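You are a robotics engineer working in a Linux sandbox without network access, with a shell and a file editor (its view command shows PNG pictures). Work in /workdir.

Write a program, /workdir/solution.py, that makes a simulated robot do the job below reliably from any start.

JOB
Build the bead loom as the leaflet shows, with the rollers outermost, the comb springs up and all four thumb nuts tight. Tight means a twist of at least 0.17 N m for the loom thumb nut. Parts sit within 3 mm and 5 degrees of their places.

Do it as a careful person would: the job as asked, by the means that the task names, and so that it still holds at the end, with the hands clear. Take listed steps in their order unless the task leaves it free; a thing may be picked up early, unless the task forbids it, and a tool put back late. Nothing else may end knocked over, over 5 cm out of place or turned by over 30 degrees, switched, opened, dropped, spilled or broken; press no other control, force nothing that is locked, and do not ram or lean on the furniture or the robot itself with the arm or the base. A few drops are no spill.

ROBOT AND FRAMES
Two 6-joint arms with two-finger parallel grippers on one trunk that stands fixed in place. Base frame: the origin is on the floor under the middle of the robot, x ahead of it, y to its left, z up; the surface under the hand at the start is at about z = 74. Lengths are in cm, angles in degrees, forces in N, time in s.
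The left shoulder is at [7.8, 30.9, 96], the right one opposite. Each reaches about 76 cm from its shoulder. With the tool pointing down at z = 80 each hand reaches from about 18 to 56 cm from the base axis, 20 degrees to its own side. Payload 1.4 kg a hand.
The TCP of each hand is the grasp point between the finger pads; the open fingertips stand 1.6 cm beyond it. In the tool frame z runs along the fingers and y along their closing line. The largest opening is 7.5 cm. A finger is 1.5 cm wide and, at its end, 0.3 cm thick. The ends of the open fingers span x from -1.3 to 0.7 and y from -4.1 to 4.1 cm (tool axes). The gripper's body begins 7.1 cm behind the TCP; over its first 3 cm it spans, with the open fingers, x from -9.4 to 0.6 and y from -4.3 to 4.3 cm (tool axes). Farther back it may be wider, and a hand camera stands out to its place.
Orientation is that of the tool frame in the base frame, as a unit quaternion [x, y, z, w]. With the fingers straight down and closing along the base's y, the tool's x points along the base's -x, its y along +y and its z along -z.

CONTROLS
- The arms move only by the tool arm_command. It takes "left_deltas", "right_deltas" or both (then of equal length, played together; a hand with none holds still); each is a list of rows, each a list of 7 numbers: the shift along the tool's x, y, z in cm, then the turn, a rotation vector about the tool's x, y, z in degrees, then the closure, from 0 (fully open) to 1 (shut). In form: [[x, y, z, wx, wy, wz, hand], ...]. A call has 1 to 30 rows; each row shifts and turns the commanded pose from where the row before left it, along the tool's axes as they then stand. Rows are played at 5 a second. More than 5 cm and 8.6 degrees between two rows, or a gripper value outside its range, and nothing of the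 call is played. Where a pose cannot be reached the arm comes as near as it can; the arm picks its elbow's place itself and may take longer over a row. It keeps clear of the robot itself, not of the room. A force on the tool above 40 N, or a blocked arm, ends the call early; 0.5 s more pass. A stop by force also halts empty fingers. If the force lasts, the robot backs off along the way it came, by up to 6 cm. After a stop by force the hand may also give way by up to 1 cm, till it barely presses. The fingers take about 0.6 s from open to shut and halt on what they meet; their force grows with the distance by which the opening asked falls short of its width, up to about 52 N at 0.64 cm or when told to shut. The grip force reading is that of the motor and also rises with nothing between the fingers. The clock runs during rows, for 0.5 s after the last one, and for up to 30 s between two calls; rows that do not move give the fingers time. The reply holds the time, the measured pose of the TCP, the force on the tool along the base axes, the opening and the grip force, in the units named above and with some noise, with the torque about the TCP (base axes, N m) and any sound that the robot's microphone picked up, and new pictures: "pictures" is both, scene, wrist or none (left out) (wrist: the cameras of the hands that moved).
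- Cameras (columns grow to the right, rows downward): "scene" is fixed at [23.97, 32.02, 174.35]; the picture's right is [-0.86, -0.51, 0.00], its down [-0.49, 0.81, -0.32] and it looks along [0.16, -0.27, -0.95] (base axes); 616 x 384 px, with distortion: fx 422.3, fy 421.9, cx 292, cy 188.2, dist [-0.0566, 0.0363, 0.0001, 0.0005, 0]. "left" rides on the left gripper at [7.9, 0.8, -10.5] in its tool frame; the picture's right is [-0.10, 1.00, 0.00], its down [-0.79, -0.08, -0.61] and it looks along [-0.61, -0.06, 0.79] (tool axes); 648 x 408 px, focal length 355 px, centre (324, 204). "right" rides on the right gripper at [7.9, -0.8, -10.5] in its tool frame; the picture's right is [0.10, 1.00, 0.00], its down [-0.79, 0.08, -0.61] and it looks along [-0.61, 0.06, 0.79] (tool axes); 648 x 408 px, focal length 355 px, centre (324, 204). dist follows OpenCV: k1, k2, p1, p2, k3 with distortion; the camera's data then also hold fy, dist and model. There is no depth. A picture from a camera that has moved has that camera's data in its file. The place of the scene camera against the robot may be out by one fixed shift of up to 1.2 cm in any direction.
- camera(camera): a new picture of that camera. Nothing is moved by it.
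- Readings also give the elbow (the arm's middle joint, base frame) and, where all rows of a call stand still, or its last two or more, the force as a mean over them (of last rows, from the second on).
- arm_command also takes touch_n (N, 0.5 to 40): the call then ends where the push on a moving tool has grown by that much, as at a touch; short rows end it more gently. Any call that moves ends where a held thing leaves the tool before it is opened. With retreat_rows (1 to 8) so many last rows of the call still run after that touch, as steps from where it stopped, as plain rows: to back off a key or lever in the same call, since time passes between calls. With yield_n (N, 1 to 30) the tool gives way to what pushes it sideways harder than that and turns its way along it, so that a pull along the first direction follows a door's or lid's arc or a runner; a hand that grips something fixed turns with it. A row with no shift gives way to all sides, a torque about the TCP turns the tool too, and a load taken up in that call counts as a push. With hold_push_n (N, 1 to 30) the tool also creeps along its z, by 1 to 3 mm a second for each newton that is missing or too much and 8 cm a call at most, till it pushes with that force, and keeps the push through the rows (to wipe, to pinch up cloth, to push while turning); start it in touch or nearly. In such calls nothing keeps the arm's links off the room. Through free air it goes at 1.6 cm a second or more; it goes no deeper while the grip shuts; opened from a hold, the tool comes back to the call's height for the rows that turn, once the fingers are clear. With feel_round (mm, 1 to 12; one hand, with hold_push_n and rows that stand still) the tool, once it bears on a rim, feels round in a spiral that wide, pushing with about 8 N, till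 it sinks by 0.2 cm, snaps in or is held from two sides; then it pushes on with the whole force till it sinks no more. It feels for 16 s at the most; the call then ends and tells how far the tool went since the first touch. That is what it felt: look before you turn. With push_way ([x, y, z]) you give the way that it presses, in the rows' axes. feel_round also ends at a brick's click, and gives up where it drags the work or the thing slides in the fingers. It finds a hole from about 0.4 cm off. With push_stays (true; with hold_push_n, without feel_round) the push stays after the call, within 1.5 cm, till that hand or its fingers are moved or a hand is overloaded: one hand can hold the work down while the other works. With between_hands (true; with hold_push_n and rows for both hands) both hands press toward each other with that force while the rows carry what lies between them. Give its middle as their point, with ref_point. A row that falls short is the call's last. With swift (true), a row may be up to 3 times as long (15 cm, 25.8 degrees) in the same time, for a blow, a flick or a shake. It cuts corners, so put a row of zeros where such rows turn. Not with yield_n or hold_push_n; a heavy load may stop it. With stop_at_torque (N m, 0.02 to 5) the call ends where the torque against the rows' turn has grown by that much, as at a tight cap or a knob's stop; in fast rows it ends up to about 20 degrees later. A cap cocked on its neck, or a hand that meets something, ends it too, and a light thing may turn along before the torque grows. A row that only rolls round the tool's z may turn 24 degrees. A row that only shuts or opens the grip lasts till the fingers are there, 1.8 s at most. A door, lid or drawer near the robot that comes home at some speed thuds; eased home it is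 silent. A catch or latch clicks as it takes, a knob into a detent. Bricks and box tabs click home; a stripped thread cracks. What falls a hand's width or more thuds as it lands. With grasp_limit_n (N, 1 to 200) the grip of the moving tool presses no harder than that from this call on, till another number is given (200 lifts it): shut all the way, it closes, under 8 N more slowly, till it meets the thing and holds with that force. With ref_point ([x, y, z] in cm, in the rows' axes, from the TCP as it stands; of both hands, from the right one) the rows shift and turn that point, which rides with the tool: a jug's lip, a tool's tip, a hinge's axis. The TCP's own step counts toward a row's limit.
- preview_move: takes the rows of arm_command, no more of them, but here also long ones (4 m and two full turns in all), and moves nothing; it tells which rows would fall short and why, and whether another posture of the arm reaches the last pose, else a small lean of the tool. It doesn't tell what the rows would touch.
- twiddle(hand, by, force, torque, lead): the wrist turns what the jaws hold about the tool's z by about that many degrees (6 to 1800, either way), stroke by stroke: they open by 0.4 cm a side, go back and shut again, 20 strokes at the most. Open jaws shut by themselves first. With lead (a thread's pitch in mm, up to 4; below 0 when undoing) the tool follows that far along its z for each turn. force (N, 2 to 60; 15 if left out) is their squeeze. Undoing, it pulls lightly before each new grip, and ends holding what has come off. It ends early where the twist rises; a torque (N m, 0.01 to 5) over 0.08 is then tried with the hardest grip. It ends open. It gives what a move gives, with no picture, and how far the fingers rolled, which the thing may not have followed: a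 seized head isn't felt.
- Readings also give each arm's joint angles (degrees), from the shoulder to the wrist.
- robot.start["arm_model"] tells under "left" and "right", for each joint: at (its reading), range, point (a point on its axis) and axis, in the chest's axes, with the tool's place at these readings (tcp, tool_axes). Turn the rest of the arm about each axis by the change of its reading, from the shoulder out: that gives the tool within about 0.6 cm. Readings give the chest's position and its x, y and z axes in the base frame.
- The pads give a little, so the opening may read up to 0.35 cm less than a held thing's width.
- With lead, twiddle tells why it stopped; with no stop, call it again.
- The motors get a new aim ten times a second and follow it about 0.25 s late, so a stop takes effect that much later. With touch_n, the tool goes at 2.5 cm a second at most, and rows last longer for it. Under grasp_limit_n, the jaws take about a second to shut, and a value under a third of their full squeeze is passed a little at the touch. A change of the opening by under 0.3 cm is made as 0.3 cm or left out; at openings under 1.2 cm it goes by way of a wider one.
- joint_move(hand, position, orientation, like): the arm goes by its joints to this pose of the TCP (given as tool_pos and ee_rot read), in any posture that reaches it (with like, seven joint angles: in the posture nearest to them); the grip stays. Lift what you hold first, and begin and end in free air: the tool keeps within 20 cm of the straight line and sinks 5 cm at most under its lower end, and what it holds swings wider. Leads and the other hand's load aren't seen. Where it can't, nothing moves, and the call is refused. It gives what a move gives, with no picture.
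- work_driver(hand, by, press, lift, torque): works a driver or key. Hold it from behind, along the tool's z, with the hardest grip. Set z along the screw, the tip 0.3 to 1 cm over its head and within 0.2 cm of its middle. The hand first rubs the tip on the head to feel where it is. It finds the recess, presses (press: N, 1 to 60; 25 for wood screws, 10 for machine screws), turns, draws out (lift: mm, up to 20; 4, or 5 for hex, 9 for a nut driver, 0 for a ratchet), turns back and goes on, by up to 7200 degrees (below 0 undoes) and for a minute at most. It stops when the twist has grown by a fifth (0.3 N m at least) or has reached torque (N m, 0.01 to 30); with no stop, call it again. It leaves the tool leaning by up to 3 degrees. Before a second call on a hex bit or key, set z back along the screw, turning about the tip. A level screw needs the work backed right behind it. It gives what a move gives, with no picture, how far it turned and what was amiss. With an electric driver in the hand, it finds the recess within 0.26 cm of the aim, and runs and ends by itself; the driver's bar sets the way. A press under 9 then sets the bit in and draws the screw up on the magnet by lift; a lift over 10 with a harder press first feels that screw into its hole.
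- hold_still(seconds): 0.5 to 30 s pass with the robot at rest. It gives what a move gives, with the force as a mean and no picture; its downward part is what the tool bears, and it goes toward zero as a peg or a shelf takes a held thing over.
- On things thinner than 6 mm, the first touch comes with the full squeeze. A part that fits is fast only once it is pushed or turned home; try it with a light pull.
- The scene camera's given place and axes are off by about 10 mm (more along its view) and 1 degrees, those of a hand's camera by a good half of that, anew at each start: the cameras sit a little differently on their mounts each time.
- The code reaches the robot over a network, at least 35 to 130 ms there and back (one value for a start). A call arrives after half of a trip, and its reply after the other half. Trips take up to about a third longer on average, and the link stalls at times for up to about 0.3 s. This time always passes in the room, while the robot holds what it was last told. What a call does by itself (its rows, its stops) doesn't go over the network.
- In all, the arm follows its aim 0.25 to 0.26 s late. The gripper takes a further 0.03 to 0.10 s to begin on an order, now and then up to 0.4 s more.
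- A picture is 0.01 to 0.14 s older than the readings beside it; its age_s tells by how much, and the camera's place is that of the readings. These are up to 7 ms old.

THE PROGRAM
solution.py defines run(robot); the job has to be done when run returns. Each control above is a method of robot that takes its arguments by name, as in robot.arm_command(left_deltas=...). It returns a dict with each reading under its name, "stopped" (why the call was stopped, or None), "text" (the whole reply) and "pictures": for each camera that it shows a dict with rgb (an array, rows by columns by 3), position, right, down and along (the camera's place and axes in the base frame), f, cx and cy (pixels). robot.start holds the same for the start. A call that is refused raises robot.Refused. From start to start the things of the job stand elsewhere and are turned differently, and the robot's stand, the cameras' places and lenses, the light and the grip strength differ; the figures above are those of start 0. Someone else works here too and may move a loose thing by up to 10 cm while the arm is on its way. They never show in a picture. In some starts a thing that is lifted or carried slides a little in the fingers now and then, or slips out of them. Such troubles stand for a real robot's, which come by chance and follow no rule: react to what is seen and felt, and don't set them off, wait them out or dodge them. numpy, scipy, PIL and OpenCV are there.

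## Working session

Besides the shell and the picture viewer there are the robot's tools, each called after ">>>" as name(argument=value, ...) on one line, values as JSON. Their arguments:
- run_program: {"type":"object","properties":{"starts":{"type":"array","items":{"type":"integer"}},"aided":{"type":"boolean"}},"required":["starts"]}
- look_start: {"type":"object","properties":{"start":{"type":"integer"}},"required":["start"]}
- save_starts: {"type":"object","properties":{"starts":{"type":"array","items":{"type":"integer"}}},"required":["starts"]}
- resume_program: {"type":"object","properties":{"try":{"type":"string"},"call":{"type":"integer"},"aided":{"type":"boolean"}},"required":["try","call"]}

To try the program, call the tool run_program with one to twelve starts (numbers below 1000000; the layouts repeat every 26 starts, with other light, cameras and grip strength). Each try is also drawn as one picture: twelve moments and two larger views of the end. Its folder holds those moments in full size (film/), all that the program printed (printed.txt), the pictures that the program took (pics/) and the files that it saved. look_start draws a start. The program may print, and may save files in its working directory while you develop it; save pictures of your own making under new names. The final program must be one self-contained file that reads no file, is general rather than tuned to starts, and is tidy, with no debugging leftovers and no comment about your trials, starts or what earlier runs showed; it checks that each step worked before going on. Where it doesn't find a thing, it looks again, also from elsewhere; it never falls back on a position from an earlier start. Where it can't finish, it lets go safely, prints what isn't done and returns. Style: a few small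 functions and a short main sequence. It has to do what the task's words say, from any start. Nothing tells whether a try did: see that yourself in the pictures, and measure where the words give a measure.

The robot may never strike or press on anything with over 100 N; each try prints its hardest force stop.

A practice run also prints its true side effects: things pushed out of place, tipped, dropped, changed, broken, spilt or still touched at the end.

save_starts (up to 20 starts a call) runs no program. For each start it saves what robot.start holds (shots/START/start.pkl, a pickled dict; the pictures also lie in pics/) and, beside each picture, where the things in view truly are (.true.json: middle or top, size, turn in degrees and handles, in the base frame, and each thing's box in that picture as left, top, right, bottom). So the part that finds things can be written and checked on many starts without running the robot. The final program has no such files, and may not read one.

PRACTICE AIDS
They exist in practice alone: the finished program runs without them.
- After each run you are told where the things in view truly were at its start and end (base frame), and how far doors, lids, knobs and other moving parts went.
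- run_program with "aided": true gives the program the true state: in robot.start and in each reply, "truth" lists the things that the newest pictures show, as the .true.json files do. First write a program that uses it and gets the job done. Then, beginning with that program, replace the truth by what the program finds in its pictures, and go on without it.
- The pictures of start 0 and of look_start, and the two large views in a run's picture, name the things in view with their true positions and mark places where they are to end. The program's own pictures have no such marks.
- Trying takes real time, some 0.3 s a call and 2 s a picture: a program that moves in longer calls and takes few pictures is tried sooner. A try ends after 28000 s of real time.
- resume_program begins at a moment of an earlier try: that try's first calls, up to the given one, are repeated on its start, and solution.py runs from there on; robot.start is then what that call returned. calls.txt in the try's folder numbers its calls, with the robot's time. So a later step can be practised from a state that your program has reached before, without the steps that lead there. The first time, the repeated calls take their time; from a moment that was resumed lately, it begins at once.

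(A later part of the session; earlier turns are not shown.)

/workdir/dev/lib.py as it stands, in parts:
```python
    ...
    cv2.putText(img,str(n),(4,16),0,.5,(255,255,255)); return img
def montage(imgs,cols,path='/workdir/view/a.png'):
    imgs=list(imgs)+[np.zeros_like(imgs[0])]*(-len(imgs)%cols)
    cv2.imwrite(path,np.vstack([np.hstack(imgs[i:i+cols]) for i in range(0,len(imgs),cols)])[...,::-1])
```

>>> run_program(starts=[104,105,107,109,110,111,112,113,116,119,120,121])

```text
start 104: the program ran to its end; ended at 2710 s after 1428 calls; force stops 0; side effects: none; picture: runs/033_start104/film.png
truly, at the start (base frame, cm): loom base middle [47.3, 7.1, 75.1], turned -90.0 degrees; loom cheek middle [47.7, 34.6, 78.5], turned -69.0 degrees; saddle cap middle [61.5, 22.6, 74.7], turned -87.0 degrees; loom cheek middle [52.8, 36.6, 78.5], turned 111.0 degrees; saddle cap middle [60.7, 1.1, 74.7], turned -74.0 degrees; loom cheek middle [57.9, 38.5, 78.5], turned -69.0 degrees; saddle cap middle [63.3, -19.7, 74.7], turned 169.0 degrees; loom cheek middle [63.1, 40.5, 78.5], turned -69.0 degrees; saddle cap middle [61.1, -32.2, 74.7], turned 48.0 degrees; warp roller middle [42.3, -16.7, 75.9], turned -90.0 degrees; comb bar middle [42.3, -26.9, 75.9], turned -90.0 degrees; warp roller middle [42.3, -22.1, 75.9], turned -90.0 degrees; comb bar middle [42.3, -31.5, 75.9], turned -90.0 degrees; loom thumb nut middle [34.3, -37.8, 74.7], turned -52.0 degrees; loom thumb nut middle [58.8, -12.8, 74.7], turned -26.0 degrees; loom thumb nut middle [53.1, -36.3, 74.7], turned -46.0 degrees
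truly, at the end (base frame, cm): loom base middle [47.3, 7.1, 75.1], turned -90.0 degrees; loom cheek middle [51.8, 19.6, 78.7], turned 89.0 degrees; saddle cap middle [51.8, 19.6, 81.3], turned -91.0 degrees; loom cheek middle [42.8, 19.6, 78.7], turned 90.0 degrees; saddle cap middle [42.8, 19.6, 81.3], turned -90.0 degrees; loom cheek middle [42.7, -5.4, 78.7], turned -90.0 degrees; saddle cap middle [42.7, -5.4, 81.3], turned -91.0 degrees; loom cheek middle [51.7, -5.4, 78.7], turned -90.0 degrees; saddle cap middle [51.8, -5.5, 81.3], turned 90.0 degrees; warp roller middle [47.4, 21.6, 79.2], turned -90.0 degrees; comb bar middle [47.3, 17.6, 80.8], turned 90.0 degrees; warp roller middle [47.2, -7.4, 79.2], turned -90.0 degrees; comb bar middle [47.2, -3.4, 80.8], turned -90.0 degrees; loom thumb nut middle [42.8, 19.6, 82.7], turned -49.0 degrees; loom thumb nut middle [51.7, -5.4, 82.7], turned 3.0 degrees; loom thumb nut middle [42.7, -5.4, 82.7], turned -63.0 degrees
thumb nut: the loom is not where it was
The loom is built.

start 105: the program ran to its end; ended at 2457 s after 1221 calls; force stops 0; side effects: none; picture: runs/033_start105/film.png
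truly, at the start (base frame, cm): loom base middle [43.8, 3.5, 75.1], turned -90.0 degrees; loom cheek middle [37.4, 37.1, 78.5], turned -111.0 degrees; saddle cap middle [58.0, 24.3, 74.7], turned -112.0 degrees; loom cheek middle [42.5, 35.2, 78.5], turned 69.0 degrees; saddle cap middle [58.5, 13.2, 74.7], turned -81.0 degrees; loom cheek middle [47.6, 33.2, 78.5], turned -111.0 degrees; saddle cap middle [57.3, -1.4, 74.7], turned -63.0 degrees; loom cheek middle [52.8, 31.2, 78.5], turned -111.0 degrees; saddle cap middle [58.2, -13.4, 74.7], turned -83.0 degrees; warp roller middle [50.2, -19.8, 75.2], turned -27.0 degrees; comb bar middle [38.1, -31.2, 75.9], turned -96.0 degrees; warp roller middle [38.6, -26.4, 75.9], turned -96.0 degrees; comb bar middle [44.2, -38.8, 75.2], turned 128.0 degrees; loom thumb nut middle [53.4, -37.6, 74.7], turned -127.0 degrees; loom thumb nut middle [59.9, -35.1, 74.7], turned -106.0 degrees; loom thumb nut middle [57.7, -21.8, 74.7], turned -163.0 degrees
truly, at the end (base frame, cm): loom base middle [43.8, 3.5, 75.1], turned -90.0 degrees; loom cheek middle [48.3, -9.0, 78.7], turned -91.0 degrees; saddle cap middle [48.3, 16.0, 81.3], turned 89.0 degrees; loom cheek middle [39.3, -9.0, 78.7], turned -90.0 degrees; saddle cap middle [39.2, 16.0, 81.3], turned -90.0 degrees; loom cheek middle [48.3, 16.0, 78.7], turned 90.0 degrees; saddle cap middle [39.3, -8.9, 81.3], turned -89.0 degrees; loom cheek middle [39.3, 16.0, 78.7], turned 89.0 degrees; saddle cap middle [48.3, -9.0, 81.3], turned -91.0 degrees; warp roller middle [43.9, 18.0, 79.2], turned -90.0 degrees; comb bar middle [43.7, -7.0, 80.8], turned -90.0 degrees; warp roller middle [43.7, -10.9, 79.2], turned -90.0 degrees; comb bar middle [43.8, 14.0, 80.8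], turned -90.0 degrees; loom thumb nut middle [48.3, -9.0, 82.7], turned -110.0 degrees; loom thumb nut middle [48.3, 16.0, 82.7], turned -142.0 degrees; loom thumb nut middle [39.3, -9.0, 82.7], turned 136.0 degrees
thumb nut: the thumb nut is not where it was
The loom is built.

start 107: the program ran to its end; ended at 2502 s after 1215 calls; force stops 0; side effects: none; picture: runs/033_start107/film.png
truly, at the start (base frame, cm): loom base middle [36.7, 10.6, 75.1], turned -90.0 degrees; loom cheek middle [28.9, 39.5, 78.5], turned -84.0 degrees; saddle cap middle [48.1, 32.9, 74.7], turned 48.0 degrees; loom cheek middle [34.4, 40.1, 78.5], turned 96.0 degrees; saddle cap middle [51.4, 14.7, 74.7], turned -91.0 degrees; loom cheek middle [39.8, 40.7, 78.5], turned -84.0 degrees; saddle cap middle [51.7, 4.1, 74.7], turned -97.0 degrees; loom cheek middle [45.3, 41.3, 78.5], turned -84.0 degrees; saddle cap middle [52.2, -27.4, 74.7], turned 89.0 degrees; warp roller middle [46.8, -9.1, 75.2], turned -44.0 degrees; comb bar middle [45.1, -25.6, 75.2], turned -37.0 degrees; warp roller middle [31.7, -18.6, 75.9], turned -90.0 degrees; comb bar middle [25.6, -33.6, 75.2], turned 42.0 degrees; loom thumb nut middle [49.3, -33.7, 74.7], turned 55.0 degrees; loom thumb nut middle [55.0, -17.7, 74.7], turned -113.0 degrees; loom thumb nut middle [50.5, -15.6, 74.7], turned -131.0 degrees
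truly, at the end (base frame, cm): loom base middle [36.7, 10.6, 75.1], turned -90.0 degrees; loom cheek middle [41.2, -1.9, 78.7], turned -91.0 degrees; saddle cap middle [41.2, 23.1, 81.3], turned 90.0 degrees; loom cheek middle [32.2, -1.9, 78.7], turned -90.0 degrees; saddle cap middle [32.2, 23.2, 81.3], turned 89.0 degrees; loom cheek middle [41.2, 23.1, 78.7], turned 90.0 degrees; saddle cap middle [32.2, -1.9, 81.3], turned 90.0 degrees; loom cheek middle [32.2, 23.1, 78.7], turned 90.0 degrees; saddle cap middle [41.1, -1.9, 81.3], turned 90.0 degrees; warp roller middle [36.7, 25.1, 79.2], turned 90.0 degrees; comb bar middle [36.6, 0.1, 80.8], turned -90.0 degrees; warp roller middle [36.7, -3.9, 79.2], turned -90.0 degrees; comb bar middle [36.7, 21.1, 80.8], turned -90.0 degrees; loom thumb nut middle [32.2, 23.1, 82.7], turned -129.0 degrees; loom thumb nut middle [41.2, -1.9, 82.7], turned 31.0 degrees; loom thumb nut middle [32.2, -1.9, 82.7], turned -26.0 degrees
roller: the roller lies otherwise than it seemed
comb bar: the comb bar does not sit right
cap: the arm falls short
cap: the arm falls short
The loom is built.

start 109: the program ran to its end; ended at 2359 s after 1200 calls; force stops 0; side effects: none; picture: runs/033_start109/film.png
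truly, at the start (base frame, cm): loom base middle [36.7, 10.6, 75.1], turned -90.0 degrees; loom cheek middle [30.9, 43.4, 78.5], turned -104.0 degrees; saddle cap middle [50.8, 29.0, 74.7], turned -71.0 degrees; loom cheek middle [36.2, 42.1, 78.5], turned 76.0 degrees; saddle cap middle [49.5, 16.6, 74.7], turned -73.0 degrees; loom cheek middle [41.6, 40.7, 78.5], turned -104.0 degrees; saddle cap middle [52.3, 7.5, 74.7], turned -117.0 degrees; loom cheek middle [46.9, 39.4, 78.5], turned -104.0 degrees; saddle cap middle [52.7, -28.6, 74.7], turned 164.0 degrees; warp roller middle [31.0, -13.0, 75.9], turned -90.0 degrees; comb bar middle [31.0, -23.2, 75.9], turned -90.0 degrees; warp roller middle [43.7, -33.3, 75.2], turned 153.0 degrees; comb bar middle [31.0, -27.8, 75.9], turned -90.0 degrees; loom thumb nut middle [55.5, -14.7, 74.7], turned 62.0 degrees; loom thumb nut middle [47.8, -15.2, 74.7], turned -36.0 degrees; loom thumb nut middle [48.1, -7.8, 74.7], turned 45.0 degrees
truly, at the end (base frame, cm): loom base middle [36.7, 10.6, 75.1], turned -90.0 degrees; loom cheek middle [41.2, -1.9, 78.7], turned -90.0 degrees; saddle cap middle [32.1, 23.1, 81.3], turned 90.0 degrees; loom cheek middle [32.2, -1.9, 78.7], turned -90.0 degrees; saddle cap middle [41.2, 23.1, 81.3], turned 90.0 degrees; loom cheek middle [41.2, 23.1, 78.7], turned 90.0 degrees; saddle cap middle [32.2, -2.0, 81.3], turned -91.0 degrees; loom cheek middle [32.2, 23.1, 78.7], turned 90.0 degrees; saddle cap middle [41.2, -2.0, 81.3], turned -90.0 degrees; warp roller middle [36.7, 25.1, 79.2], turned -90.0 degrees; comb bar middle [36.8, 0.0, 80.8], turned -90.0 degrees; warp roller middle [36.6, -4.0, 79.2], turned 90.0 degrees; comb bar middle [36.7, 21.1, 80.8], turned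 90.0 degrees; loom thumb nut middle [32.2, -1.9, 82.7], turned -12.0 degrees; loom thumb nut middle [41.2, -1.9, 82.7], turned -111.0 degrees; loom thumb nut middle [32.2, 23.1, 82.7], turned -87.0 degrees
The loom is built.

start 110: the program ran to its end; ended at 2489 s after 1284 calls; force stops 0; side effects: none; picture: runs/033_start110/film.png
truly, at the start (base frame, cm): loom base middle [43.8, 3.5, 75.1], turned -90.0 degrees; loom cheek middle [35.0, 36.5, 78.5], turned -99.0 degrees; saddle cap middle [60.4, 29.4, 74.7], turned 73.0 degrees; loom cheek middle [40.4, 35.6, 78.5], turned 81.0 degrees; saddle cap middle [58.8, 11.8, 74.7], turned -77.0 degrees; loom cheek middle [45.8, 34.7, 78.5], turned -99.0 degrees; saddle cap middle [57.9, -6.6, 74.7], turned -67.0 degrees; loom cheek middle [51.2, 33.8, 78.5], turned -99.0 degrees; saddle cap middle [57.3, -31.3, 74.7], turned -4.0 degrees; warp roller middle [38.8, -20.3, 75.9], turned -90.0 degrees; comb bar middle [31.3, -29.3, 75.2], turned 170.0 degrees; warp roller middle [50.1, -41.0, 75.2], turned 38.0 degrees; comb bar middle [38.8, -35.1, 75.9], turned -90.0 degrees; loom thumb nut middle [31.4, -12.4, 74.7], turned -33.0 degrees; loom thumb nut middle [59.3, -18.0, 74.7], turned -158.0 degrees; loom thumb nut middle [52.2, -19.0, 74.7], turned 166.0 degrees
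truly, at the end (base frame, cm): loom base middle [43.7, 3.5, 75.1], turned -90.0 degrees; loom cheek middle [48.2, 16.0, 78.7], turned 90.0 degrees; saddle cap middle [39.3, -9.0, 81.3], turned 90.0 degrees; loom cheek middle [39.2, -9.0, 78.7], turned -91.0 degrees; saddle cap middle [39.2, 16.1, 81.3], turned -90.0 degrees; loom cheek middle [39.2, 16.0, 78.7], turned 90.0 degrees; saddle cap middle [48.3, 16.0, 81.3], turned -90.0 degrees; loom cheek middle [48.2, -8.9, 78.7], turned -90.0 degrees; saddle cap middle [48.2, -9.0, 81.3], turned 90.0 degrees; warp roller middle [43.8, 18.1, 79.2], turned -90.0 degrees; comb bar middle [43.7, 14.0, 80.8], turned 90.0 degrees; warp roller middle [43.7, -11.0, 79.2], turned 90.0 degrees; comb bar middle [43.7, -7.0, 80.8], turned -90.0 degrees; loom thumb nut middle [48.2, 16.0, 82.7], turned 59.0 degrees; loom thumb nut middle [39.2, 16.0, 82.7], turned 48.0 degrees; loom thumb nut middle [39.2, -9.0, 82.7], turned -48.0 degrees
The loom is built.

start 111: the program ran to its end; ended at 2770 s after 1369 calls; force stops 1, the hardest at 40 N; side effects: none; picture: runs/033_start111/film.png
truly, at the start (base frame, cm): loom base middle [43.8, 3.5, 75.1], turned -90.0 degrees; loom cheek middle [38.7, 34.7, 78.5], turned -88.0 degrees; saddle cap middle [57.3, 18.5, 74.7], turned -90.0 degrees; loom cheek middle [44.2, 34.9, 78.5], turned 92.0 degrees; saddle cap middle [60.9, 28.9, 74.7], turned 33.0 degrees; loom cheek middle [49.7, 35.1, 78.5], turned -88.0 degrees; saddle cap middle [58.7, 0.8, 74.7], turned -75.0 degrees; loom cheek middle [55.2, 35.4, 78.5], turned -88.0 degrees; saddle cap middle [59.7, -25.4, 74.7], turned -41.0 degrees; warp roller middle [38.4, -21.5, 75.9], turned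 -89.0 degrees; comb bar middle [49.1, -41.3, 75.2], turned -32.0 degrees; warp roller middle [48.0, -31.6, 75.2], turned -32.0 degrees; comb bar middle [32.3, -36.8, 75.2], turned 1.0 degrees; loom thumb nut middle [52.5, -22.8, 74.7], turned -158.0 degrees; loom thumb nut middle [54.7, -15.9, 74.7], turned 22.0 degrees; loom thumb nut middle [59.8, -19.7, 74.7], turned 43.0 degrees
truly, at the end (base frame, cm): loom base middle [43.7, 3.5, 75.1], turned -90.0 degrees; loom cheek middle [48.2, 16.0, 78.7], turned 90.0 degrees; saddle cap middle [48.2, 16.1, 81.3], turned -90.0 degrees; loom cheek middle [48.2, -9.0, 78.7], turned -90.0 degrees; saddle cap middle [39.2, -9.0, 81.3], turned -90.0 degrees; loom cheek middle [39.2, 16.0, 78.7], turned 90.0 degrees; saddle cap middle [39.2, 15.9, 81.3], turned -91.0 degrees; loom cheek middle [39.2, -9.0, 78.7], turned -90.0 degrees; saddle cap middle [48.2, -8.9, 81.3], turned 89.0 degrees; warp roller middle [43.7, 18.0, 79.2], turned -90.0 degrees; comb bar middle [43.7, -7.0, 80.8], turned 90.0 degrees; warp roller middle [43.7, -11.0, 79.2], turned -90.0 degrees; comb bar middle [43.6, 14.0, 80.8], turned -90.0 degrees; loom thumb nut middle [48.2, -9.0, 82.7], turned -125.0 degrees; loom thumb nut middle [39.2, -9.0, 82.7], turned 168.0 degrees; loom thumb nut middle [39.2, 16.0, 82.7], turned -168.0 degrees
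cheek: stopped in row 3 (left hand): the force on the tool passed its limit at 40 N (the readings are from after the stop); the commanded pose is now the measured one
comb bar: the comb bar lies otherwise than it seemed
cap: the way is out of reach
thumb nut: something is in the way
thumb nut: something is in the way
thumb nut: something is in the way
thumb nut: something is in the way
thumb nut: something is in the way
thumb nut: something is in the way
The loom is built.

start 112: the program ran to its end; ended at 3765 s after 1908 calls; force stops 0; side effects: none; picture: runs/033_start112/film.png
truly, at the start (base frame, cm): loom base middle [36.7, 3.5, 75.1], turned -90.0 degrees; loom cheek middle [35.4, 31.2, 78.5], turned -67.0 degrees; loom cheek middle [40.5, 33.3, 78.5], turned 113.0 degrees; saddle cap middle [51.2, 9.6, 74.7], turned -94.0 degrees; loom cheek middle [45.6, 35.4, 78.5], turned -67.0 degrees; saddle cap middle [43.8, -17.7, 74.7], turned -120.0 degrees; loom cheek middle [50.6, 37.5, 78.5], turned -67.0 degrees; saddle cap middle [50.7, -11.4, 74.7], turned -85.0 degrees; warp roller middle [31.7, -20.3, 75.9], turned -90.0 degrees; comb bar middle [31.7, -30.5, 75.9], turned -90.0 degrees; warp roller middle [25.5, -40.6, 75.2], turned 8.0 degrees; comb bar middle [50.4, -35.8, 75.2], turned -128.0 degrees; loom thumb nut middle [49.5, -24.7, 74.7], turned -15.0 degrees; loom thumb nut middle [42.8, -26.9, 74.7], turned -164.0 degrees; loom thumb nut middle [55.1, -27.4, 74.7], turned 96.0 degrees; loom thumb nut middle [54.2, -18.7, 74.7], turned 47.0 degrees
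truly, at the end (base frame, cm): loom base middle [36.6, 3.6, 75.1], turned -90.0 degrees; loom cheek middle [41.2, -8.9, 78.7], turned -90.0 degrees; saddle cap middle [42.7, 15.9, 82.7], turned -95.0 degrees; loom cheek middle [42.7, 15.9, 80.1], turned 85.0 degrees; saddle cap middle [32.0, 16.0, 81.3], turned -90.0 degrees; loom cheek middle [32.2, -9.0, 78.7], turned -90.0 degrees; saddle cap middle [41.2, -8.9, 81.3], turned -89.0 degrees; loom cheek middle [32.0, 16.1, 78.7], turned 91.0 degrees; saddle cap middle [32.2, -8.9, 81.3], turned -89.0 degrees; warp roller middle [36.8, -10.9, 79.2], turned -90.0 degrees; comb bar middle [36.7, -7.0, 80.8], turned -90.0 degrees; warp roller middle [36.6, 18.4, 78.2], turned 100.0 degrees; comb bar middle [37.3, 14.0, 81.5], turned -91.0 degrees; loom thumb nut middle [41.2, -8.9, 82.7], turned -133.0 degrees; loom thumb nut middle [36.8, 7.8, 77.4], turned 65.0 degrees; loom thumb nut middle [40.7, 16.4, 76.8], turned -46.0 degrees
comb bar: the loom is not where it was
thumb nut: stopped in row 8 (right hand): the held thing left the tool; the commanded pose is now the measured one
thumb nut: stopped in row 25 (right hand): the held thing left the tool; the commanded pose is now the measured one
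thumb nut: the thumb nut does not show on its stud
thumb nut: the thumb nut does not sit right
thumb nut: something is in the way
thumb nut: the loom is not where it was
thumb nut: something is in the way
thumb nut: something is in the way
thumb nut: the thumb nut does not sit right
thumb nut: the loom is not where it was
thumb nut: the thumb nut does not sit right
thumb nut: the loom is not where it was
thumb nut: the loom is not where it was
thumb nut: the way is out of reach
Not done: 2 x thumb nut not fitted

start 113: the program ran to its end; ended at 3148 s after 1878 calls; force stops 0; side effects: none; picture: runs/033_start113/film.png
truly, at the start (base frame, cm): loom base middle [47.3, 7.1, 75.1], turned -90.0 degrees; loom cheek middle [38.1, 35.2, 78.5], turned -94.0 degrees; saddle cap middle [59.9, 27.2, 74.7], turned 41.0 degrees; loom cheek middle [43.6, 34.8, 78.5], turned 86.0 degrees; saddle cap middle [61.3, 12.6, 74.7], turned -96.0 degrees; loom cheek middle [49.1, 34.5, 78.5], turned -94.0 degrees; saddle cap middle [62.0, 0.6, 74.7], turned -85.0 degrees; loom cheek middle [54.6, 34.2, 78.5], turned -94.0 degrees; saddle cap middle [62.0, -14.4, 74.7], turned 97.0 degrees; warp roller middle [42.3, -16.7, 75.9], turned -90.0 degrees; comb bar middle [42.3, -26.9, 75.9], turned -90.0 degrees; warp roller middle [36.0, -37.8, 75.2], turned 78.0 degrees; comb bar middle [56.3, -31.4, 75.2], turned -45.0 degrees; loom thumb nut middle [66.5, -24.4, 74.7], turned 92.0 degrees; loom thumb nut middle [59.7, -21.4, 74.7], turned 144.0 degrees; loom thumb nut middle [62.7, -33.7, 74.7], turned 29.0 degrees
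truly, at the end (base frame, cm): loom base middle [47.3, 7.1, 75.1], turned -90.0 degrees; loom cheek middle [51.8, -5.4, 78.7], turned -90.0 degrees; saddle cap middle [42.7, 19.5, 81.3], turned -90.0 degrees; loom cheek middle [51.7, 19.6, 78.7], turned 90.0 degrees; saddle cap middle [51.7, 19.6, 81.3], turned -90.0 degrees; loom cheek middle [42.8, -5.5, 78.7], turned -90.0 degrees; saddle cap middle [42.8, -5.5, 81.3], turned -89.0 degrees; loom cheek middle [42.7, 19.5, 78.7], turned 90.0 degrees; saddle cap middle [51.8, -5.5, 81.3], turned 90.0 degrees; warp roller middle [47.3, 21.5, 79.2], turned -90.0 degrees; comb bar middle [47.3, -3.5, 80.8], turned -90.0 degrees; warp roller middle [47.3, -7.4, 79.2], turned 90.0 degrees; comb bar middle [47.2, 17.6, 80.8], turned 90.0 degrees; loom thumb nut middle [42.7, 19.5, 82.7], turned -33.0 degrees; loom thumb nut middle [42.8, -5.5, 82.7], turned -37.0 degrees; loom thumb nut middle [51.7, 19.6, 82.7], turned 110.0 degrees
comb bar: the comb bar does not go into its place
cap: the cap is not where it was
thumb nut: the fingers missed the thumb nut
The loom is built.

start 116: the program ran to its end; ended at 2710 s after 848 calls; force stops 0; side effects: none; picture: runs/033_start116/film.png
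truly, at the start (base frame, cm): loom base middle [43.8, 3.5, 75.1], turned -90.0 degrees; loom cheek middle [36.7, 35.8, 78.5], turned -106.0 degrees; saddle cap middle [56.9, 23.4, 74.7], turned -119.0 degrees; loom cheek middle [42.0, 34.3, 78.5], turned 74.0 degrees; saddle cap middle [56.8, 11.0, 74.7], turned -71.0 degrees; loom cheek middle [47.3, 32.8, 78.5], turned -106.0 degrees; saddle cap middle [62.3, -22.8, 74.7], turned 58.0 degrees; loom cheek middle [52.5, 31.3, 78.5], turned -106.0 degrees; saddle cap middle [58.4, -11.2, 74.7], turned -100.0 degrees; warp roller middle [30.0, -17.4, 75.2], turned 173.0 degrees; comb bar middle [28.8, -31.5, 75.2], turned 2.0 degrees; warp roller middle [55.1, -36.3, 75.2], turned -145.0 degrees; comb bar middle [38.8, -35.1, 75.9], turned -90.0 degrees; loom thumb nut middle [53.9, -21.5, 74.7], turned -13.0 degrees; loom thumb nut middle [60.7, -17.5, 74.7], turned 36.0 degrees; loom thumb nut middle [49.3, -40.0, 74.7], turned -37.0 degrees
truly, at the end (base frame, cm): loom base middle [43.8, 3.5, 75.1], turned -90.0 degrees; loom cheek middle [48.3, 16.0, 78.7], turned 90.0 degrees; saddle cap middle [56.9, 23.4, 74.7], turned -119.0 degrees; loom cheek middle [43.5, 8.0, 80.1], turned 59.0 degrees; saddle cap middle [56.8, 11.0, 74.7], turned -71.0 degrees; loom cheek middle [39.3, 16.1, 78.7], turned 90.0 degrees; saddle cap middle [62.3, -22.8, 74.7], turned 58.0 degrees; loom cheek middle [48.3, -8.9, 78.7], turned -90.0 degrees; saddle cap middle [58.4, -11.2, 74.7], turned -100.0 degrees; warp roller middle [30.0, -17.4, 75.2], turned 173.0 degrees; comb bar middle [28.8, -31.5, 75.2], turned 2.0 degrees; warp roller middle [55.1, -36.3, 75.2], turned -145.0 degrees; comb bar middle [38.8, -35.1, 75.9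], turned -90.0 degrees; loom thumb nut middle [53.9, -21.5, 74.7], turned -13.0 degrees; loom thumb nut middle [60.7, -17.5, 74.7], turned 36.0 degrees; loom thumb nut middle [49.3, -40.0, 74.7], turned -37.0 degrees
cheek: something is in the way
cheek: the cheek is not where it was
cheek: no loose cheek is to be seen
cheek: no loose cheek is to be seen
cheek: the cheek lies otherwise than it seemed
cheek: the cheek is not where it was
cheek: no loose cheek is to be seen
Not done: 1 x cheek not fitted, 2 x roller not fitted, 2 x comb bar not fitted, 4 x cap not fitted, 4 x thumb nut not fitted

start 119: the program ran to its end; ended at 2488 s after 1232 calls; force stops 0; side effects: none; picture: runs/033_start119/film.png
truly, at the start (base frame, cm): loom base middle [43.8, 10.6, 75.1], turned -90.0 degrees; loom cheek middle [36.1, 40.3, 78.5], turned -101.0 degrees; saddle cap middle [56.9, 26.8, 74.7], turned -98.0 degrees; loom cheek middle [41.5, 39.2, 78.5], turned 79.0 degrees; saddle cap middle [59.2, 16.0, 74.7], turned -89.0 degrees; loom cheek middle [46.9, 38.1, 78.5], turned -101.0 degrees; saddle cap middle [59.9, 4.6, 74.7], turned -62.0 degrees; loom cheek middle [52.3, 37.0, 78.5], turned -101.0 degrees; saddle cap middle [58.9, -4.1, 74.7], turned -79.0 degrees; warp roller middle [38.8, -13.2, 75.9], turned -90.0 degrees; comb bar middle [51.5, -32.8, 75.2], turned -140.0 degrees; warp roller middle [30.6, -25.5, 75.2], turned -15.0 degrees; comb bar middle [37.7, -31.9, 75.4], turned 172.0 degrees; loom thumb nut middle [54.4, -12.8, 74.7], turned -41.0 degrees; loom thumb nut middle [56.1, -23.2, 74.7], turned 13.0 degrees; loom thumb nut middle [58.0, -17.3, 74.7], turned -107.0 degrees
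truly, at the end (base frame, cm): loom base middle [43.7, 10.6, 75.1], turned -90.0 degrees; loom cheek middle [48.2, 23.1, 78.7], turned 89.0 degrees; saddle cap middle [48.2, 23.1, 81.3], turned 90.0 degrees; loom cheek middle [39.1, -1.9, 78.7], turned -91.0 degrees; saddle cap middle [39.2, -1.9, 81.3], turned -91.0 degrees; loom cheek middle [39.2, 23.1, 78.7], turned 89.0 degrees; saddle cap middle [48.2, -1.9, 81.3], turned -90.0 degrees; loom cheek middle [48.1, -1.9, 78.7], turned -90.0 degrees; saddle cap middle [39.2, 23.2, 81.3], turned 89.0 degrees; warp roller middle [43.7, 25.1, 79.2], turned -90.0 degrees; comb bar middle [43.7, 21.1, 80.8], turned 90.0 degrees; warp roller middle [43.5, -3.9, 79.2], turned -90.0 degrees; comb bar middle [43.6, 0.1, 80.8], turned 90.0 degrees; loom thumb nut middle [48.2, 23.1, 82.7], turned -64.0 degrees; loom thumb nut middle [39.1, -1.9, 82.7], turned -179.0 degrees; loom thumb nut middle [48.1, -1.9, 82.7], turned -67.0 degrees
The loom is built.

start 120: the program ran to its end; ended at 2392 s after 1212 calls; force stops 0; side effects: none; picture: runs/033_start120/film.png
truly, at the start (base frame, cm): loom base middle [40.2, 14.1, 75.1], turned -90.0 degrees; loom cheek middle [31.0, 41.1, 78.5], turned -90.0 degrees; saddle cap middle [52.9, 51.2, 74.7], turned 109.0 degrees; loom cheek middle [36.5, 41.1, 78.5], turned 90.0 degrees; saddle cap middle [53.5, 24.2, 74.7], turned -54.0 degrees; loom cheek middle [42.0, 41.1, 78.5], turned -90.0 degrees; saddle cap middle [56.4, -10.0, 74.7], turned -139.0 degrees; loom cheek middle [47.5, 41.1, 78.5], turned -90.0 degrees; saddle cap middle [54.8, -0.9, 74.7], turned -101.0 degrees; warp roller middle [35.2, -9.7, 75.9], turned -90.0 degrees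; comb bar middle [48.4, -25.6, 75.2], turned 28.0 degrees; warp roller middle [35.2, -15.1, 75.9], turned -90.0 degrees; comb bar middle [30.1, -30.2, 75.2], turned 67.0 degrees; loom thumb nut middle [47.7, -7.0, 74.7], turned -61.0 degrees; loom thumb nut middle [59.2, -15.1, 74.7], turned 157.0 degrees; loom thumb nut middle [52.9, -18.7, 74.7], turned -151.0 degrees
truly, at the end (base frame, cm): loom base middle [40.2, 14.1, 75.1], turned -90.0 degrees; loom cheek middle [44.7, 26.6, 78.7], turned 90.0 degrees; saddle cap middle [44.7, 26.6, 81.3], turned -90.0 degrees; loom cheek middle [44.7, 1.6, 78.7], turned -90.0 degrees; saddle cap middle [35.7, 26.7, 81.3], turned 90.0 degrees; loom cheek middle [35.7, 26.6, 78.7], turned 90.0 degrees; saddle cap middle [35.7, 1.6, 81.3], turned -91.0 degrees; loom cheek middle [35.7, 1.6, 78.7], turned -90.0 degrees; saddle cap middle [44.7, 1.6, 81.3], turned -91.0 degrees; warp roller middle [40.3, 28.7, 79.2], turned -90.0 degrees; comb bar middle [40.2, 3.6, 80.8], turned 90.0 degrees; warp roller middle [40.3, -0.4, 79.2], turned -90.0 degrees; comb bar middle [40.1, 24.7, 80.8], turned -90.0 degrees; loom thumb nut middle [35.7, 26.6, 82.7], turned 156.0 degrees; loom thumb nut middle [44.7, 1.6, 82.7], turned -164.0 degrees; loom thumb nut middle [35.7, 1.6, 82.7], turned -8.0 degrees
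cap: the way is out of reach
The loom is built.

start 121: the program ran to its end; ended at 2549 s after 1287 calls; force stops 0; side effects: none; picture: runs/033_start121/film.png
truly, at the start (base frame, cm): loom base middle [43.8, 17.7, 75.1], turned -90.0 degrees; loom cheek middle [34.2, 47.6, 78.5], turned -95.0 degrees; saddle cap middle [62.2, 42.0, 74.7], turned 74.0 degrees; loom cheek middle [39.7, 47.1, 78.5], turned 85.0 degrees; saddle cap middle [59.1, 27.4, 74.7], turned -89.0 degrees; loom cheek middle [45.1, 46.6, 78.5], turned -95.0 degrees; saddle cap middle [57.4, 12.4, 74.7], turned -114.0 degrees; loom cheek middle [50.6, 46.1, 78.5], turned -95.0 degrees; saddle cap middle [60.0, -4.1, 74.7], turned -59.0 degrees; warp roller middle [38.8, -6.1, 75.9], turned -90.0 degrees; comb bar middle [38.8, -16.3, 75.9], turned -90.0 degrees; warp roller middle [31.0, -25.1, 75.2], turned 24.0 degrees; comb bar middle [54.6, -19.8, 75.2], turned -11.0 degrees; loom thumb nut middle [49.8, -4.3, 74.7], turned -62.0 degrees; loom thumb nut middle [61.8, -12.3, 74.7], turned -110.0 degrees; loom thumb nut middle [56.0, -10.0, 74.7], turned 131.0 degrees
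truly, at the end (base frame, cm): loom base middle [43.7, 17.7, 75.1], turned -90.0 degrees; loom cheek middle [48.2, 30.2, 78.7], turned 90.0 degrees; saddle cap middle [39.2, 30.2, 81.3], turned -90.0 degrees; loom cheek middle [48.3, 5.2, 78.7], turned -90.0 degrees; saddle cap middle [48.2, 30.2, 81.3], turned -90.0 degrees; loom cheek middle [39.2, 30.2, 78.7], turned 90.0 degrees; saddle cap middle [48.3, 5.2, 81.3], turned -90.0 degrees; loom cheek middle [39.2, 5.2, 78.7], turned -90.0 degrees; saddle cap middle [39.3, 5.2, 81.3], turned -90.0 degrees; warp roller middle [43.8, 32.2, 79.2], turned -90.0 degrees; comb bar middle [43.8, 7.2, 80.8], turned -90.0 degrees; warp roller middle [43.7, 3.2, 79.2], turned 90.0 degrees; comb bar middle [43.8, 28.2, 80.8], turned 90.0 degrees; loom thumb nut middle [48.2, 30.2, 82.7], turned 6.0 degrees; loom thumb nut middle [48.3, 5.2, 82.7], turned -70.0 degrees; loom thumb nut middle [39.2, 30.2, 82.7], turned 5.0 degrees
The loom is built.
```

```bash
cd /workdir; ls runs/033_start112 runs/033_start112/pics | head -20; ls runs/033_start112/pics | wc -l; sed -n 1,5p runs/033_start112/calls.txt | cut -c1-400; grep -n "left the tool" runs/033_start112/calls.txt | cut -c1-300; cat dev/hooks.py
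```

```text
runs/033_start112:
calls.txt
film
film.png
pics
printed.txt
solution.py

runs/033_start112/pics:
000_left.json
000_left.png
000_right.json
000_right.png
000_scene.json
000_scene.png
007_left.json
007_left.png
009_left.json
009_left.png
012_left.json
896
1 0.8 s joint_move
2 1.5 s joint_move
3 5.5 s arm_command
4 11.5 s arm_command
5 12.4 s arm_command
# ---- dev hooks
import pickle,time,traceback,os
np.set_printoptions(precision=2,suppress=True,linewidth=200)
LOG=open('log.txt','w'); T0=time.time(); CALLS=[0]; SIM=[0]; MAXCALLS=[2500]; VIEWS=[]
import builtins
def log(*a): builtins.print('[%d %.0fs]'%(CALLS[0],SIM[0]),*a,file=LOG,flush=True)
def fmt(T): return '%s'%untwist(T)
NAMES={id(v):k for k,v in list(globals().items()) if isinstance(v,Shape)}
class Spy:
    def __init__(s,r): s.r=r; s.start=r.start; s.Refused=r.Refused; s.truth=r.start.get('truth')
    def __getattr__(s,n):
        def f(**k):
            try: d=getattr(s.r,n)(**k)
            except s.r.Refused as e: CALLS[0]+=1; log('REFUSED',n,e); raise
            if CALLS[0]>=MAXCALLS[0]: raise SystemError('call cap')
            CALLS[0]+=1; SIM[0]=d.get('time',SIM[0]); s.truth=d.get('truth') or s.truth
            t=d['text']; extra=[l for l in t.split("\n") if not l.startswith(("time:","left_","right_","chest","picture","stops so"))and l.strip() and "joints allow a turn" not in l]
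            if d.get('stopped') or (extra and n!='camera'): log('TEXT',n,d.get('stopped'),extra)
            return d
        return f
_vinit=View.__init__
def vinit(s,picture,eye,hand,mat):
    _vinit(s,picture,eye,hand,mat); s.n=len(VIEWS); VIEWS.append(1)
    pickle.dump(dict(pic={k:(cv2.imencode('.png',v)[1] if k=='rgb' else v) for k,v in picture.items()},eye=eye,tool=hand[0][1],gap=2*abs((inv(hand[0][1])@hand[1][1])[1,3]),mat=mat),open('v%03d.pkl'%s.n,'wb'))
View.__init__=vinit
MATCHES=[]
_locate=View.locate
def locate(s,shape,colour,guess,spread,bodies=(),axes=None):
    m=_locate(s,shape,colour,guess,spread,bodies,axes); MATCHES.append((s.n,NAMES.get(id(shape),'FRAME'),guess,m.pose,m.seen,m.edges,m.colour,spread))
    if traceback.extract_stack()[-2].name!='find_on_patch': log('  v%d'%s.n,NAMES.get(id(shape),'FRAME'),'n%d e%.2f c%.2f'%(m.seen,m.edges,m.colour),'at',spot(m.pose),'d',spot(m.pose)-spot(guess),untwist(m.pose@inv(guess))[3:])
    return m
View.locate=locate
_fop=find_on_patch
def find_on_patch(view,shape,colour,pixels,*a,**k):
    m=_fop(view,shape,colour,pixels,*a,**k); log('  v%d patch'%view.n,NAMES.get(id(shape)),len(pixels),'n%d e%.2f c%.2f'%(m.seen,m.edges,m.colour),fmt(m.pose)); return m
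_settle=Arm.settle
def settle(s,*a,**k):
    c=CALLS[0]; r=_settle(s,*a,**k); log('  settle in %d'%r,'miss',s.misses(a[0],a[1])[0]); return r
Arm.settle=settle
def snapshot(b):
    return dict(calls=CALLS[0],arms=[{k:v for k,v in vars(a).items() if k not in('robot','reply','load')} for a in b.arms],loads=[b.parts.index(a.load) if a.load else None for a in b.arms],
        fixed={k:v for k,v in vars(b).items() if k not in('arms','parts','working','robot')},working=b.working and b.working.name,
        parts=[(KINDS.index(p.kind),{k:v for k,v in vars(p).items() if k!='kind'}) for p in b.parts])
def checkpoint(b,tag=''):
    pickle.dump(snapshot(b),open('state%04d.pkl'%CALLS[0],'wb')); pickle.dump(MATCHES,open('matches.pkl','wb')); log('CHECKPOINT',tag,'real %.0f cpu %.0f'%(time.time()-T0,time.process_time()))
def restore(robot,S):
    b=Bench(robot); vars(b).update(S['fixed']); b.parts=[Part(KINDS[k],**v) for k,v in S['parts']]; CALLS[0]=S['calls']
    for a,v,l in zip(b.arms,S['arms'],S['loads']): vars(a).update(v); a.load=None if l is None else b.parts[l]
    b.working={a.name:a for a in b.arms}.get(S['working']); return b
def show(b):
    log('base',fmt(b.base),'rack',b.rack is not None and fmt(b.rack),'tray',b.tray is not None and fmt(b.tray))
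    for p in b.parts: log('   ',p.kind.name,p.seat,carry(p.pose,p.kind.shape.centre)[0],untwist(p.pose)[3:])
PLAYS=[]
_play=Arm.play
def play(s,commands,closures=None,**o):
    c0,m0=s.command.copy(),s.motors.copy(); r=_play(s,commands,closures,**o); PLAYS.append((CALLS[0],s.name,c0,m0,np.array(commands),s.motors.copy(),s.reply['time'],s.reply[s.name+'_contact_force'],traceback.extract_stack()[-2].name,{k:v for k,v in s.reply.items() if k not in('pictures','text','truth')})); return r
Arm.play=play
def rep(arm,tag,goal=None,foot=np.eye(4)):
    r=arm.reply; log('  ',tag,'F',np.array(r[arm.name+'_contact_force']),'gap',arm.gap,'lag',arm.command-arm.motors,
      *(() if goal is None else ('off',spot(arm.tool@arm.load.held@foot)-spot(goal@foot),untwist(arm.tool@arm.load.held@inv(goal))[3:])))
def traced(name,before=None,after=None):
    f=globals()[name]
    def g(*a,**k):
        log(name.upper(),*(before(*a) if before else ()))
        try: r=f(*a,**k)
        except Trouble as t: log('TROUBLE in',name,t); raise
        if after: after(r,*a)
        return r
    globals()[name]=g
traced('plan_next',None,lambda t,b,k:log('  plan',k.name,t.arm.name,'seat',t.seat,'cost %.1f'%t.cost,'w',t.width,'pick',spot(t.pick),t.pick[:3,2],'put z',(t.goal@inv(t.part.pose)@t.pick)[:3,2]))
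traced('take',None,lambda r,b,t:(rep(t.arm,'taken'),checkpoint(b,'taken')))
traced('put',None,lambda r,b,t:checkpoint(b,'put'))
traced('lower',lambda arm,goal,*a:('off',spot(arm.tool@arm.load.held)-spot(goal),untwist(arm.tool@arm.load.held@inv(goal))[3:]))
for n in ('recover','set_down','let_go','plan_regrip'): traced(n)
_ho=height_over
def height_over(arm,goal):
    h=_ho(arm,goal)
    if height_over.last!=CALLS[0]: height_over.last=CALLS[0]; log('   ',PLAYS[-1][8],'h %.2f'%h,'xy',(spot(arm.tool@arm.load.held)-spot(goal))[:2],untwist(arm.tool@arm.load.held@inv(goal))[3:],'F',np.array(arm.reply[arm.name+'_contact_force']))
    return h
height_over.last=0
TROUBLES=[0,4]
_rec=recover
def recover(b):
    TROUBLES[0]+=1; checkpoint(b,'trouble')
    if TROUBLES[0]>=TROUBLES[1]: raise SystemError('too many troubles')
    return _rec(b)
def print(*a): log('PRINT',*a)
_screw=Arm.screw
def screw(s,axis,turns,**o):
    t0=s.tool; r=_screw(s,axis,turns,**o); d=untwist(inv(shift(*axis))@s.tool@inv(t0)@shift(*axis)); P=s.reply
    log('  SCREW stop',r,'of %.0f'%turns[-1],'went',d,'T',np.array(P[s.name+'_wrist_torque']),'F',np.array(P[s.name+'_contact_force']),'gap',s.gap,'grip',P[s.name+'_grasp_force'],'lag',s.command-s.motors)
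    return r
Arm.screw=screw
def nut_truth(robot,at):
    T=[t for t in (robot.truth['things'] if isinstance(robot.truth,dict) else robot.truth or []) if 'nut' in t['name']]
    return T and min(T,key=lambda t:norm(np.array(t['centre'])-at))
_lp=Bench.locate_part
def locate_part(b,view,part,*s):
    m=_lp(b,view,part,*s)
    if part.kind is NUTS and part.seat is not None:
        t=nut_truth(b.arms[0].robot,spot(part.pose)); log('  NUT',untwist(inv(b.base@NUTS.seats[part.seat])@part.pose)[:5],'truth',t and {k:v for k,v in t.items() if k not in('name','size','box')})
    if part.kind is CHEEKS: log('    proof %.2f'%part.proof)
    return m
Bench.locate_part=locate_part
traced('start_thread',None,lambda r,b,a:log('  caught',r))
traced('is_fast',None,lambda r,b,a:log('  fast',r))
_ss=sight_seat
def sight_seat(b,arm,seat):
    g=_ss(b,arm,seat)
    if arm.load.kind is NUTS:
        miss=spot(arm.load.pose)-spot(g)-[0,0,STUD_TIP]; sg=unit(spot(g)-spot(arm.tool@arm.mount)); t=nut_truth(arm.robot,spot(g))
        log('  nutmiss',miss,'perp %.2f'%norm(np.cross(miss,sg)),'tilt',untwist(arm.load.pose@inv(g))[3:5],'truth',t and t['centre'])
    return g
traced('tighten',None,lambda r,b,n:checkpoint(b,'tight'))
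traced('plan_stroke',None,lambda r,b,n:log('  stroke',r[0].name,'lean %.0f'%angle_between(r[1][0][:3,2],np.array([0,0,-1])),len(r[1]),r[0].angles_for(b.base@NUTS.seats[n.seat]@r[1][[0,-1]])))
```

View /workdir/runs/033_start116/film.png

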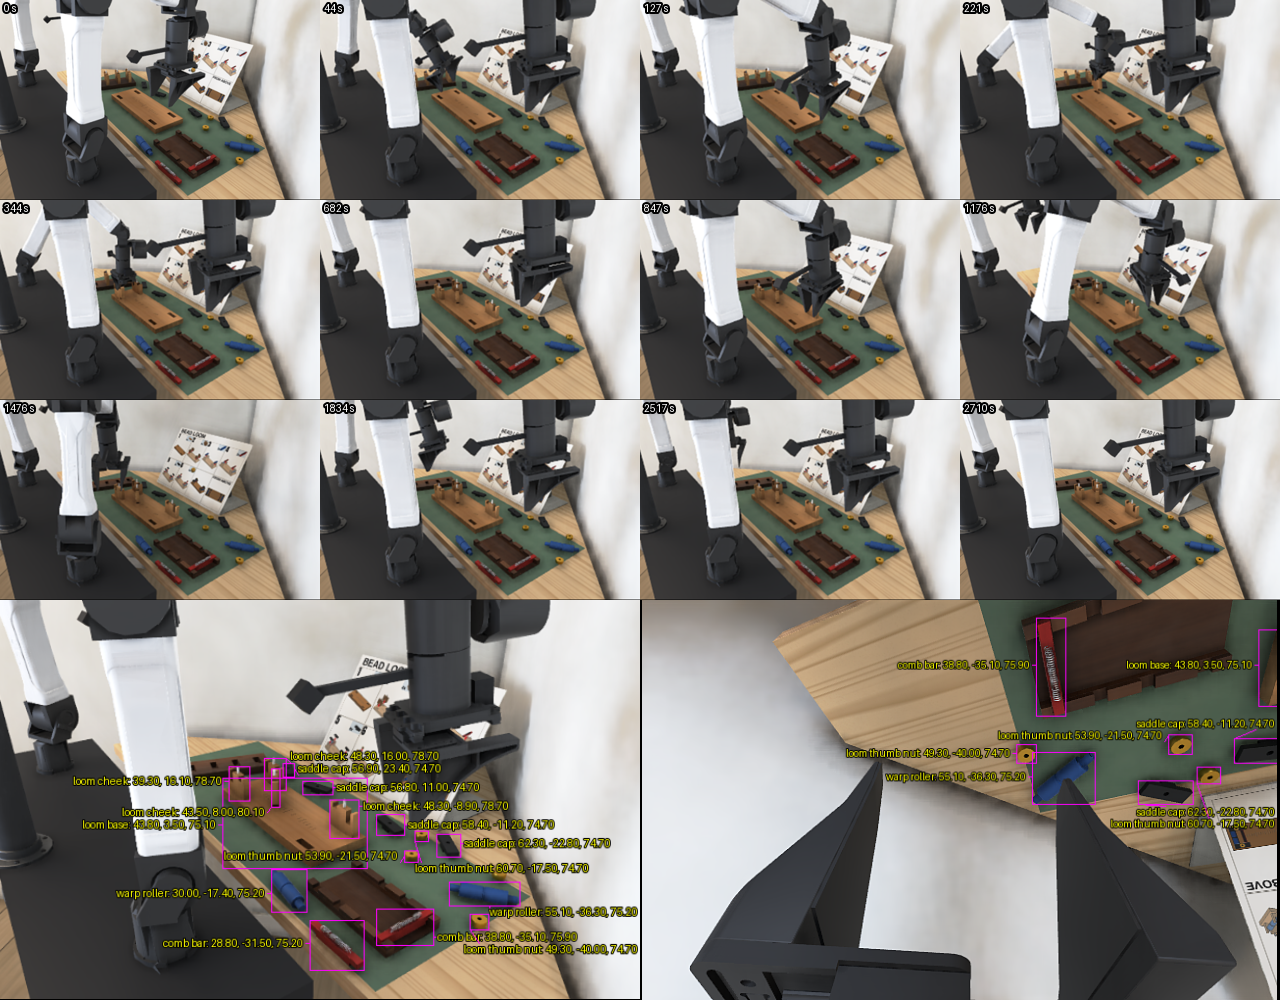

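```bash
cd /workdir; ls runs/033_start116/pics/*.png | sed 's/.*\///;s/.png//' | tr '\n' ' '; cat runs/033_start116/pics/000_left.json; ls runs/033_start116/film; cat dev/sv.py
```

```text
000_left 000_right 000_scene 007_left 009_left 012_left 015_left 017_left 021_left 025_left 028_left 031_left 033_left 036_left 041_right 043_right 046_right 048_right 051_right 054_right 058_right 061_right 063_right 066_right 069_right 071_right 075_right 078_right 082_left 086_left 088_left 092_right 096_left 100_left 102_left 109_left 113_left 115_left 118_left 128_left 133_left 136_left 138_left 145_left 149_left 151_left 154_left 164_left 166_left 170_left 173_left 176_left 181_left 183_left 188_left 198_left 200_left 212_left 216_left 220_left 222_left 230_left 233_left 248_right 250_right 256_right 258_right 261_right 266_right 268_right 277_right 282_right 287_left 289_left 295_left 298_left 301_left 310_left 312_left 327_left 333_left 335_left 337_left 340_left 343_right 348_left 350_left 353_right 357_left 359_left 361_left 365_right 369_left 372_right 374_right 378_left 380_left 383_left 386_right 389_left 393_right 396_right 398_right 401_left 405_right 409_left 411_left 415_right 417_right 419_right 422_left 426_right 430_left 432_left 434_left 438_right 442_left 444_left 446_left 449_left 451_left 454_right 457_left 460_left 462_left 465_right 469_left 472_right 475_right 478_left 480_left 482_left 486_right 490_left 493_right 495_right 497_right 501_left 505_right 508_left 510_left 513_right 515_right 517_right 521_left 524_left 526_left 528_left 531_right 537_right 539_right 541_right 543_right 546_left 549_left 551_left 555_right 557_right 559_right 561_right 563_right 565_right 567_right 570_right 573_right 575_right 577_right 581_left 583_left 585_left 587_left 589_left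 591_left 594_left 597_left 599_left 601_left 603_left 606_right 608_right 611_right 614_left 617_left 620_left 623_right 625_right 627_right 629_right 631_right 634_right 636_right 638_right 640_right 642_right 645_right 648_left 650_left 652_left 654_left 656_left 659_left 661_left 663_left 665_left 667_left 669_left 676_left 680_right 682_right 684_right 687_left 689_left 691_left 694_right 696_right 698_right 701_right 703_right 705_right 708_right 710_right 714_left 716_left 718_left 720_left 722_left 725_left 731_left 734_left 740_left 742_left 744_left 747_left 749_left 752_left 754_left 756_left 758_left 761_right 764_left 766_left 769_left 773_right 777_left 779_left 782_right 785_left 788_right 790_right 793_left 796_left 799_right 802_right 805_right 808_left 811_right 813_right 815_right 817_right 820_right 822_right 825_left 827_left 829_left 831_left 834_left 836_left 839_left 841_left 844_right 847_left 849_left 852_left 854_left 856_left 858_left 861_right 864_left 867_left 870_right 874_left 878_right 880_right 883_left 885_left 888_right 890_right 892_right 895_left 898_right 901_right 904_right 906_right 908_right 911_left 914_left 916_left 919_right {"position": [21.76, 41.91, 106.39], "right": [0.0843, 0.9964, -0.0008], "down": [0.8069, -0.0679, 0.5868], "along": [0.5847, -0.0502, -0.8097], "f": 354.7, "cx": 324.0, "cy": 204.0, "age_s": 0.035}00_0s.png
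01_44s.png
02_127s.png
03_221s.png
04_344s.png
05_682s.png
06_847s.png
07_1176s.png
08_1476s.png
09_1834s.png
10_2517s.png
11_2710s.png
# sv.py run sc cols crop|- n[p][h]...
exec(open('/workdir/dev/lib.py').read())
d=glob.glob('/workdir/runs/'+sys.argv[1]+'*')[0]; sc=int(sys.argv[2]); crop=None if sys.argv[4]=='-' else list(map(int,sys.argv[4].split(',')))
montage([shown(d,int(a.strip('ph')),sc,crop,'p' in a,'h' in a) for a in sys.argv[5:]],int(sys.argv[3]))
```

```bash
cd /workdir; cat > dev/pm.py <<'EOF'
# pm.py run cols scale n...   montage of the program's pictures
import sys,glob,cv2,numpy as np
d=glob.glob('/workdir/runs/'+sys.argv[1])[0]; cols=int(sys.argv[2]); sc=float(sys.argv[3]); ims=[]
for a in sys.argv[4:]:
    f=glob.glob(d+'/pics/%03d_*.png'%int(a))[0]; im=cv2.resize(cv2.imread(f),None,fx=sc,fy=sc,interpolation=cv2.INTER_AREA if sc<1 else cv2.INTER_CUBIC)
    cv2.putText(im,f.split('/')[-1][:-4],(4,16),0,0.5,(0,0,255),2); ims.append(im)
while len(ims)%cols: ims.append(ims[0]*0)
cv2.imwrite('/workdir/view/a.png',np.vstack([np.hstack(ims[i:i+cols]) for i in range(0,len(ims),cols)]))
EOF
python3 dev/pm.py 033_start116 3 0.7 287 289 295 298 301 310 312 327 333 335 337 340
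```

```text
(no output)
```

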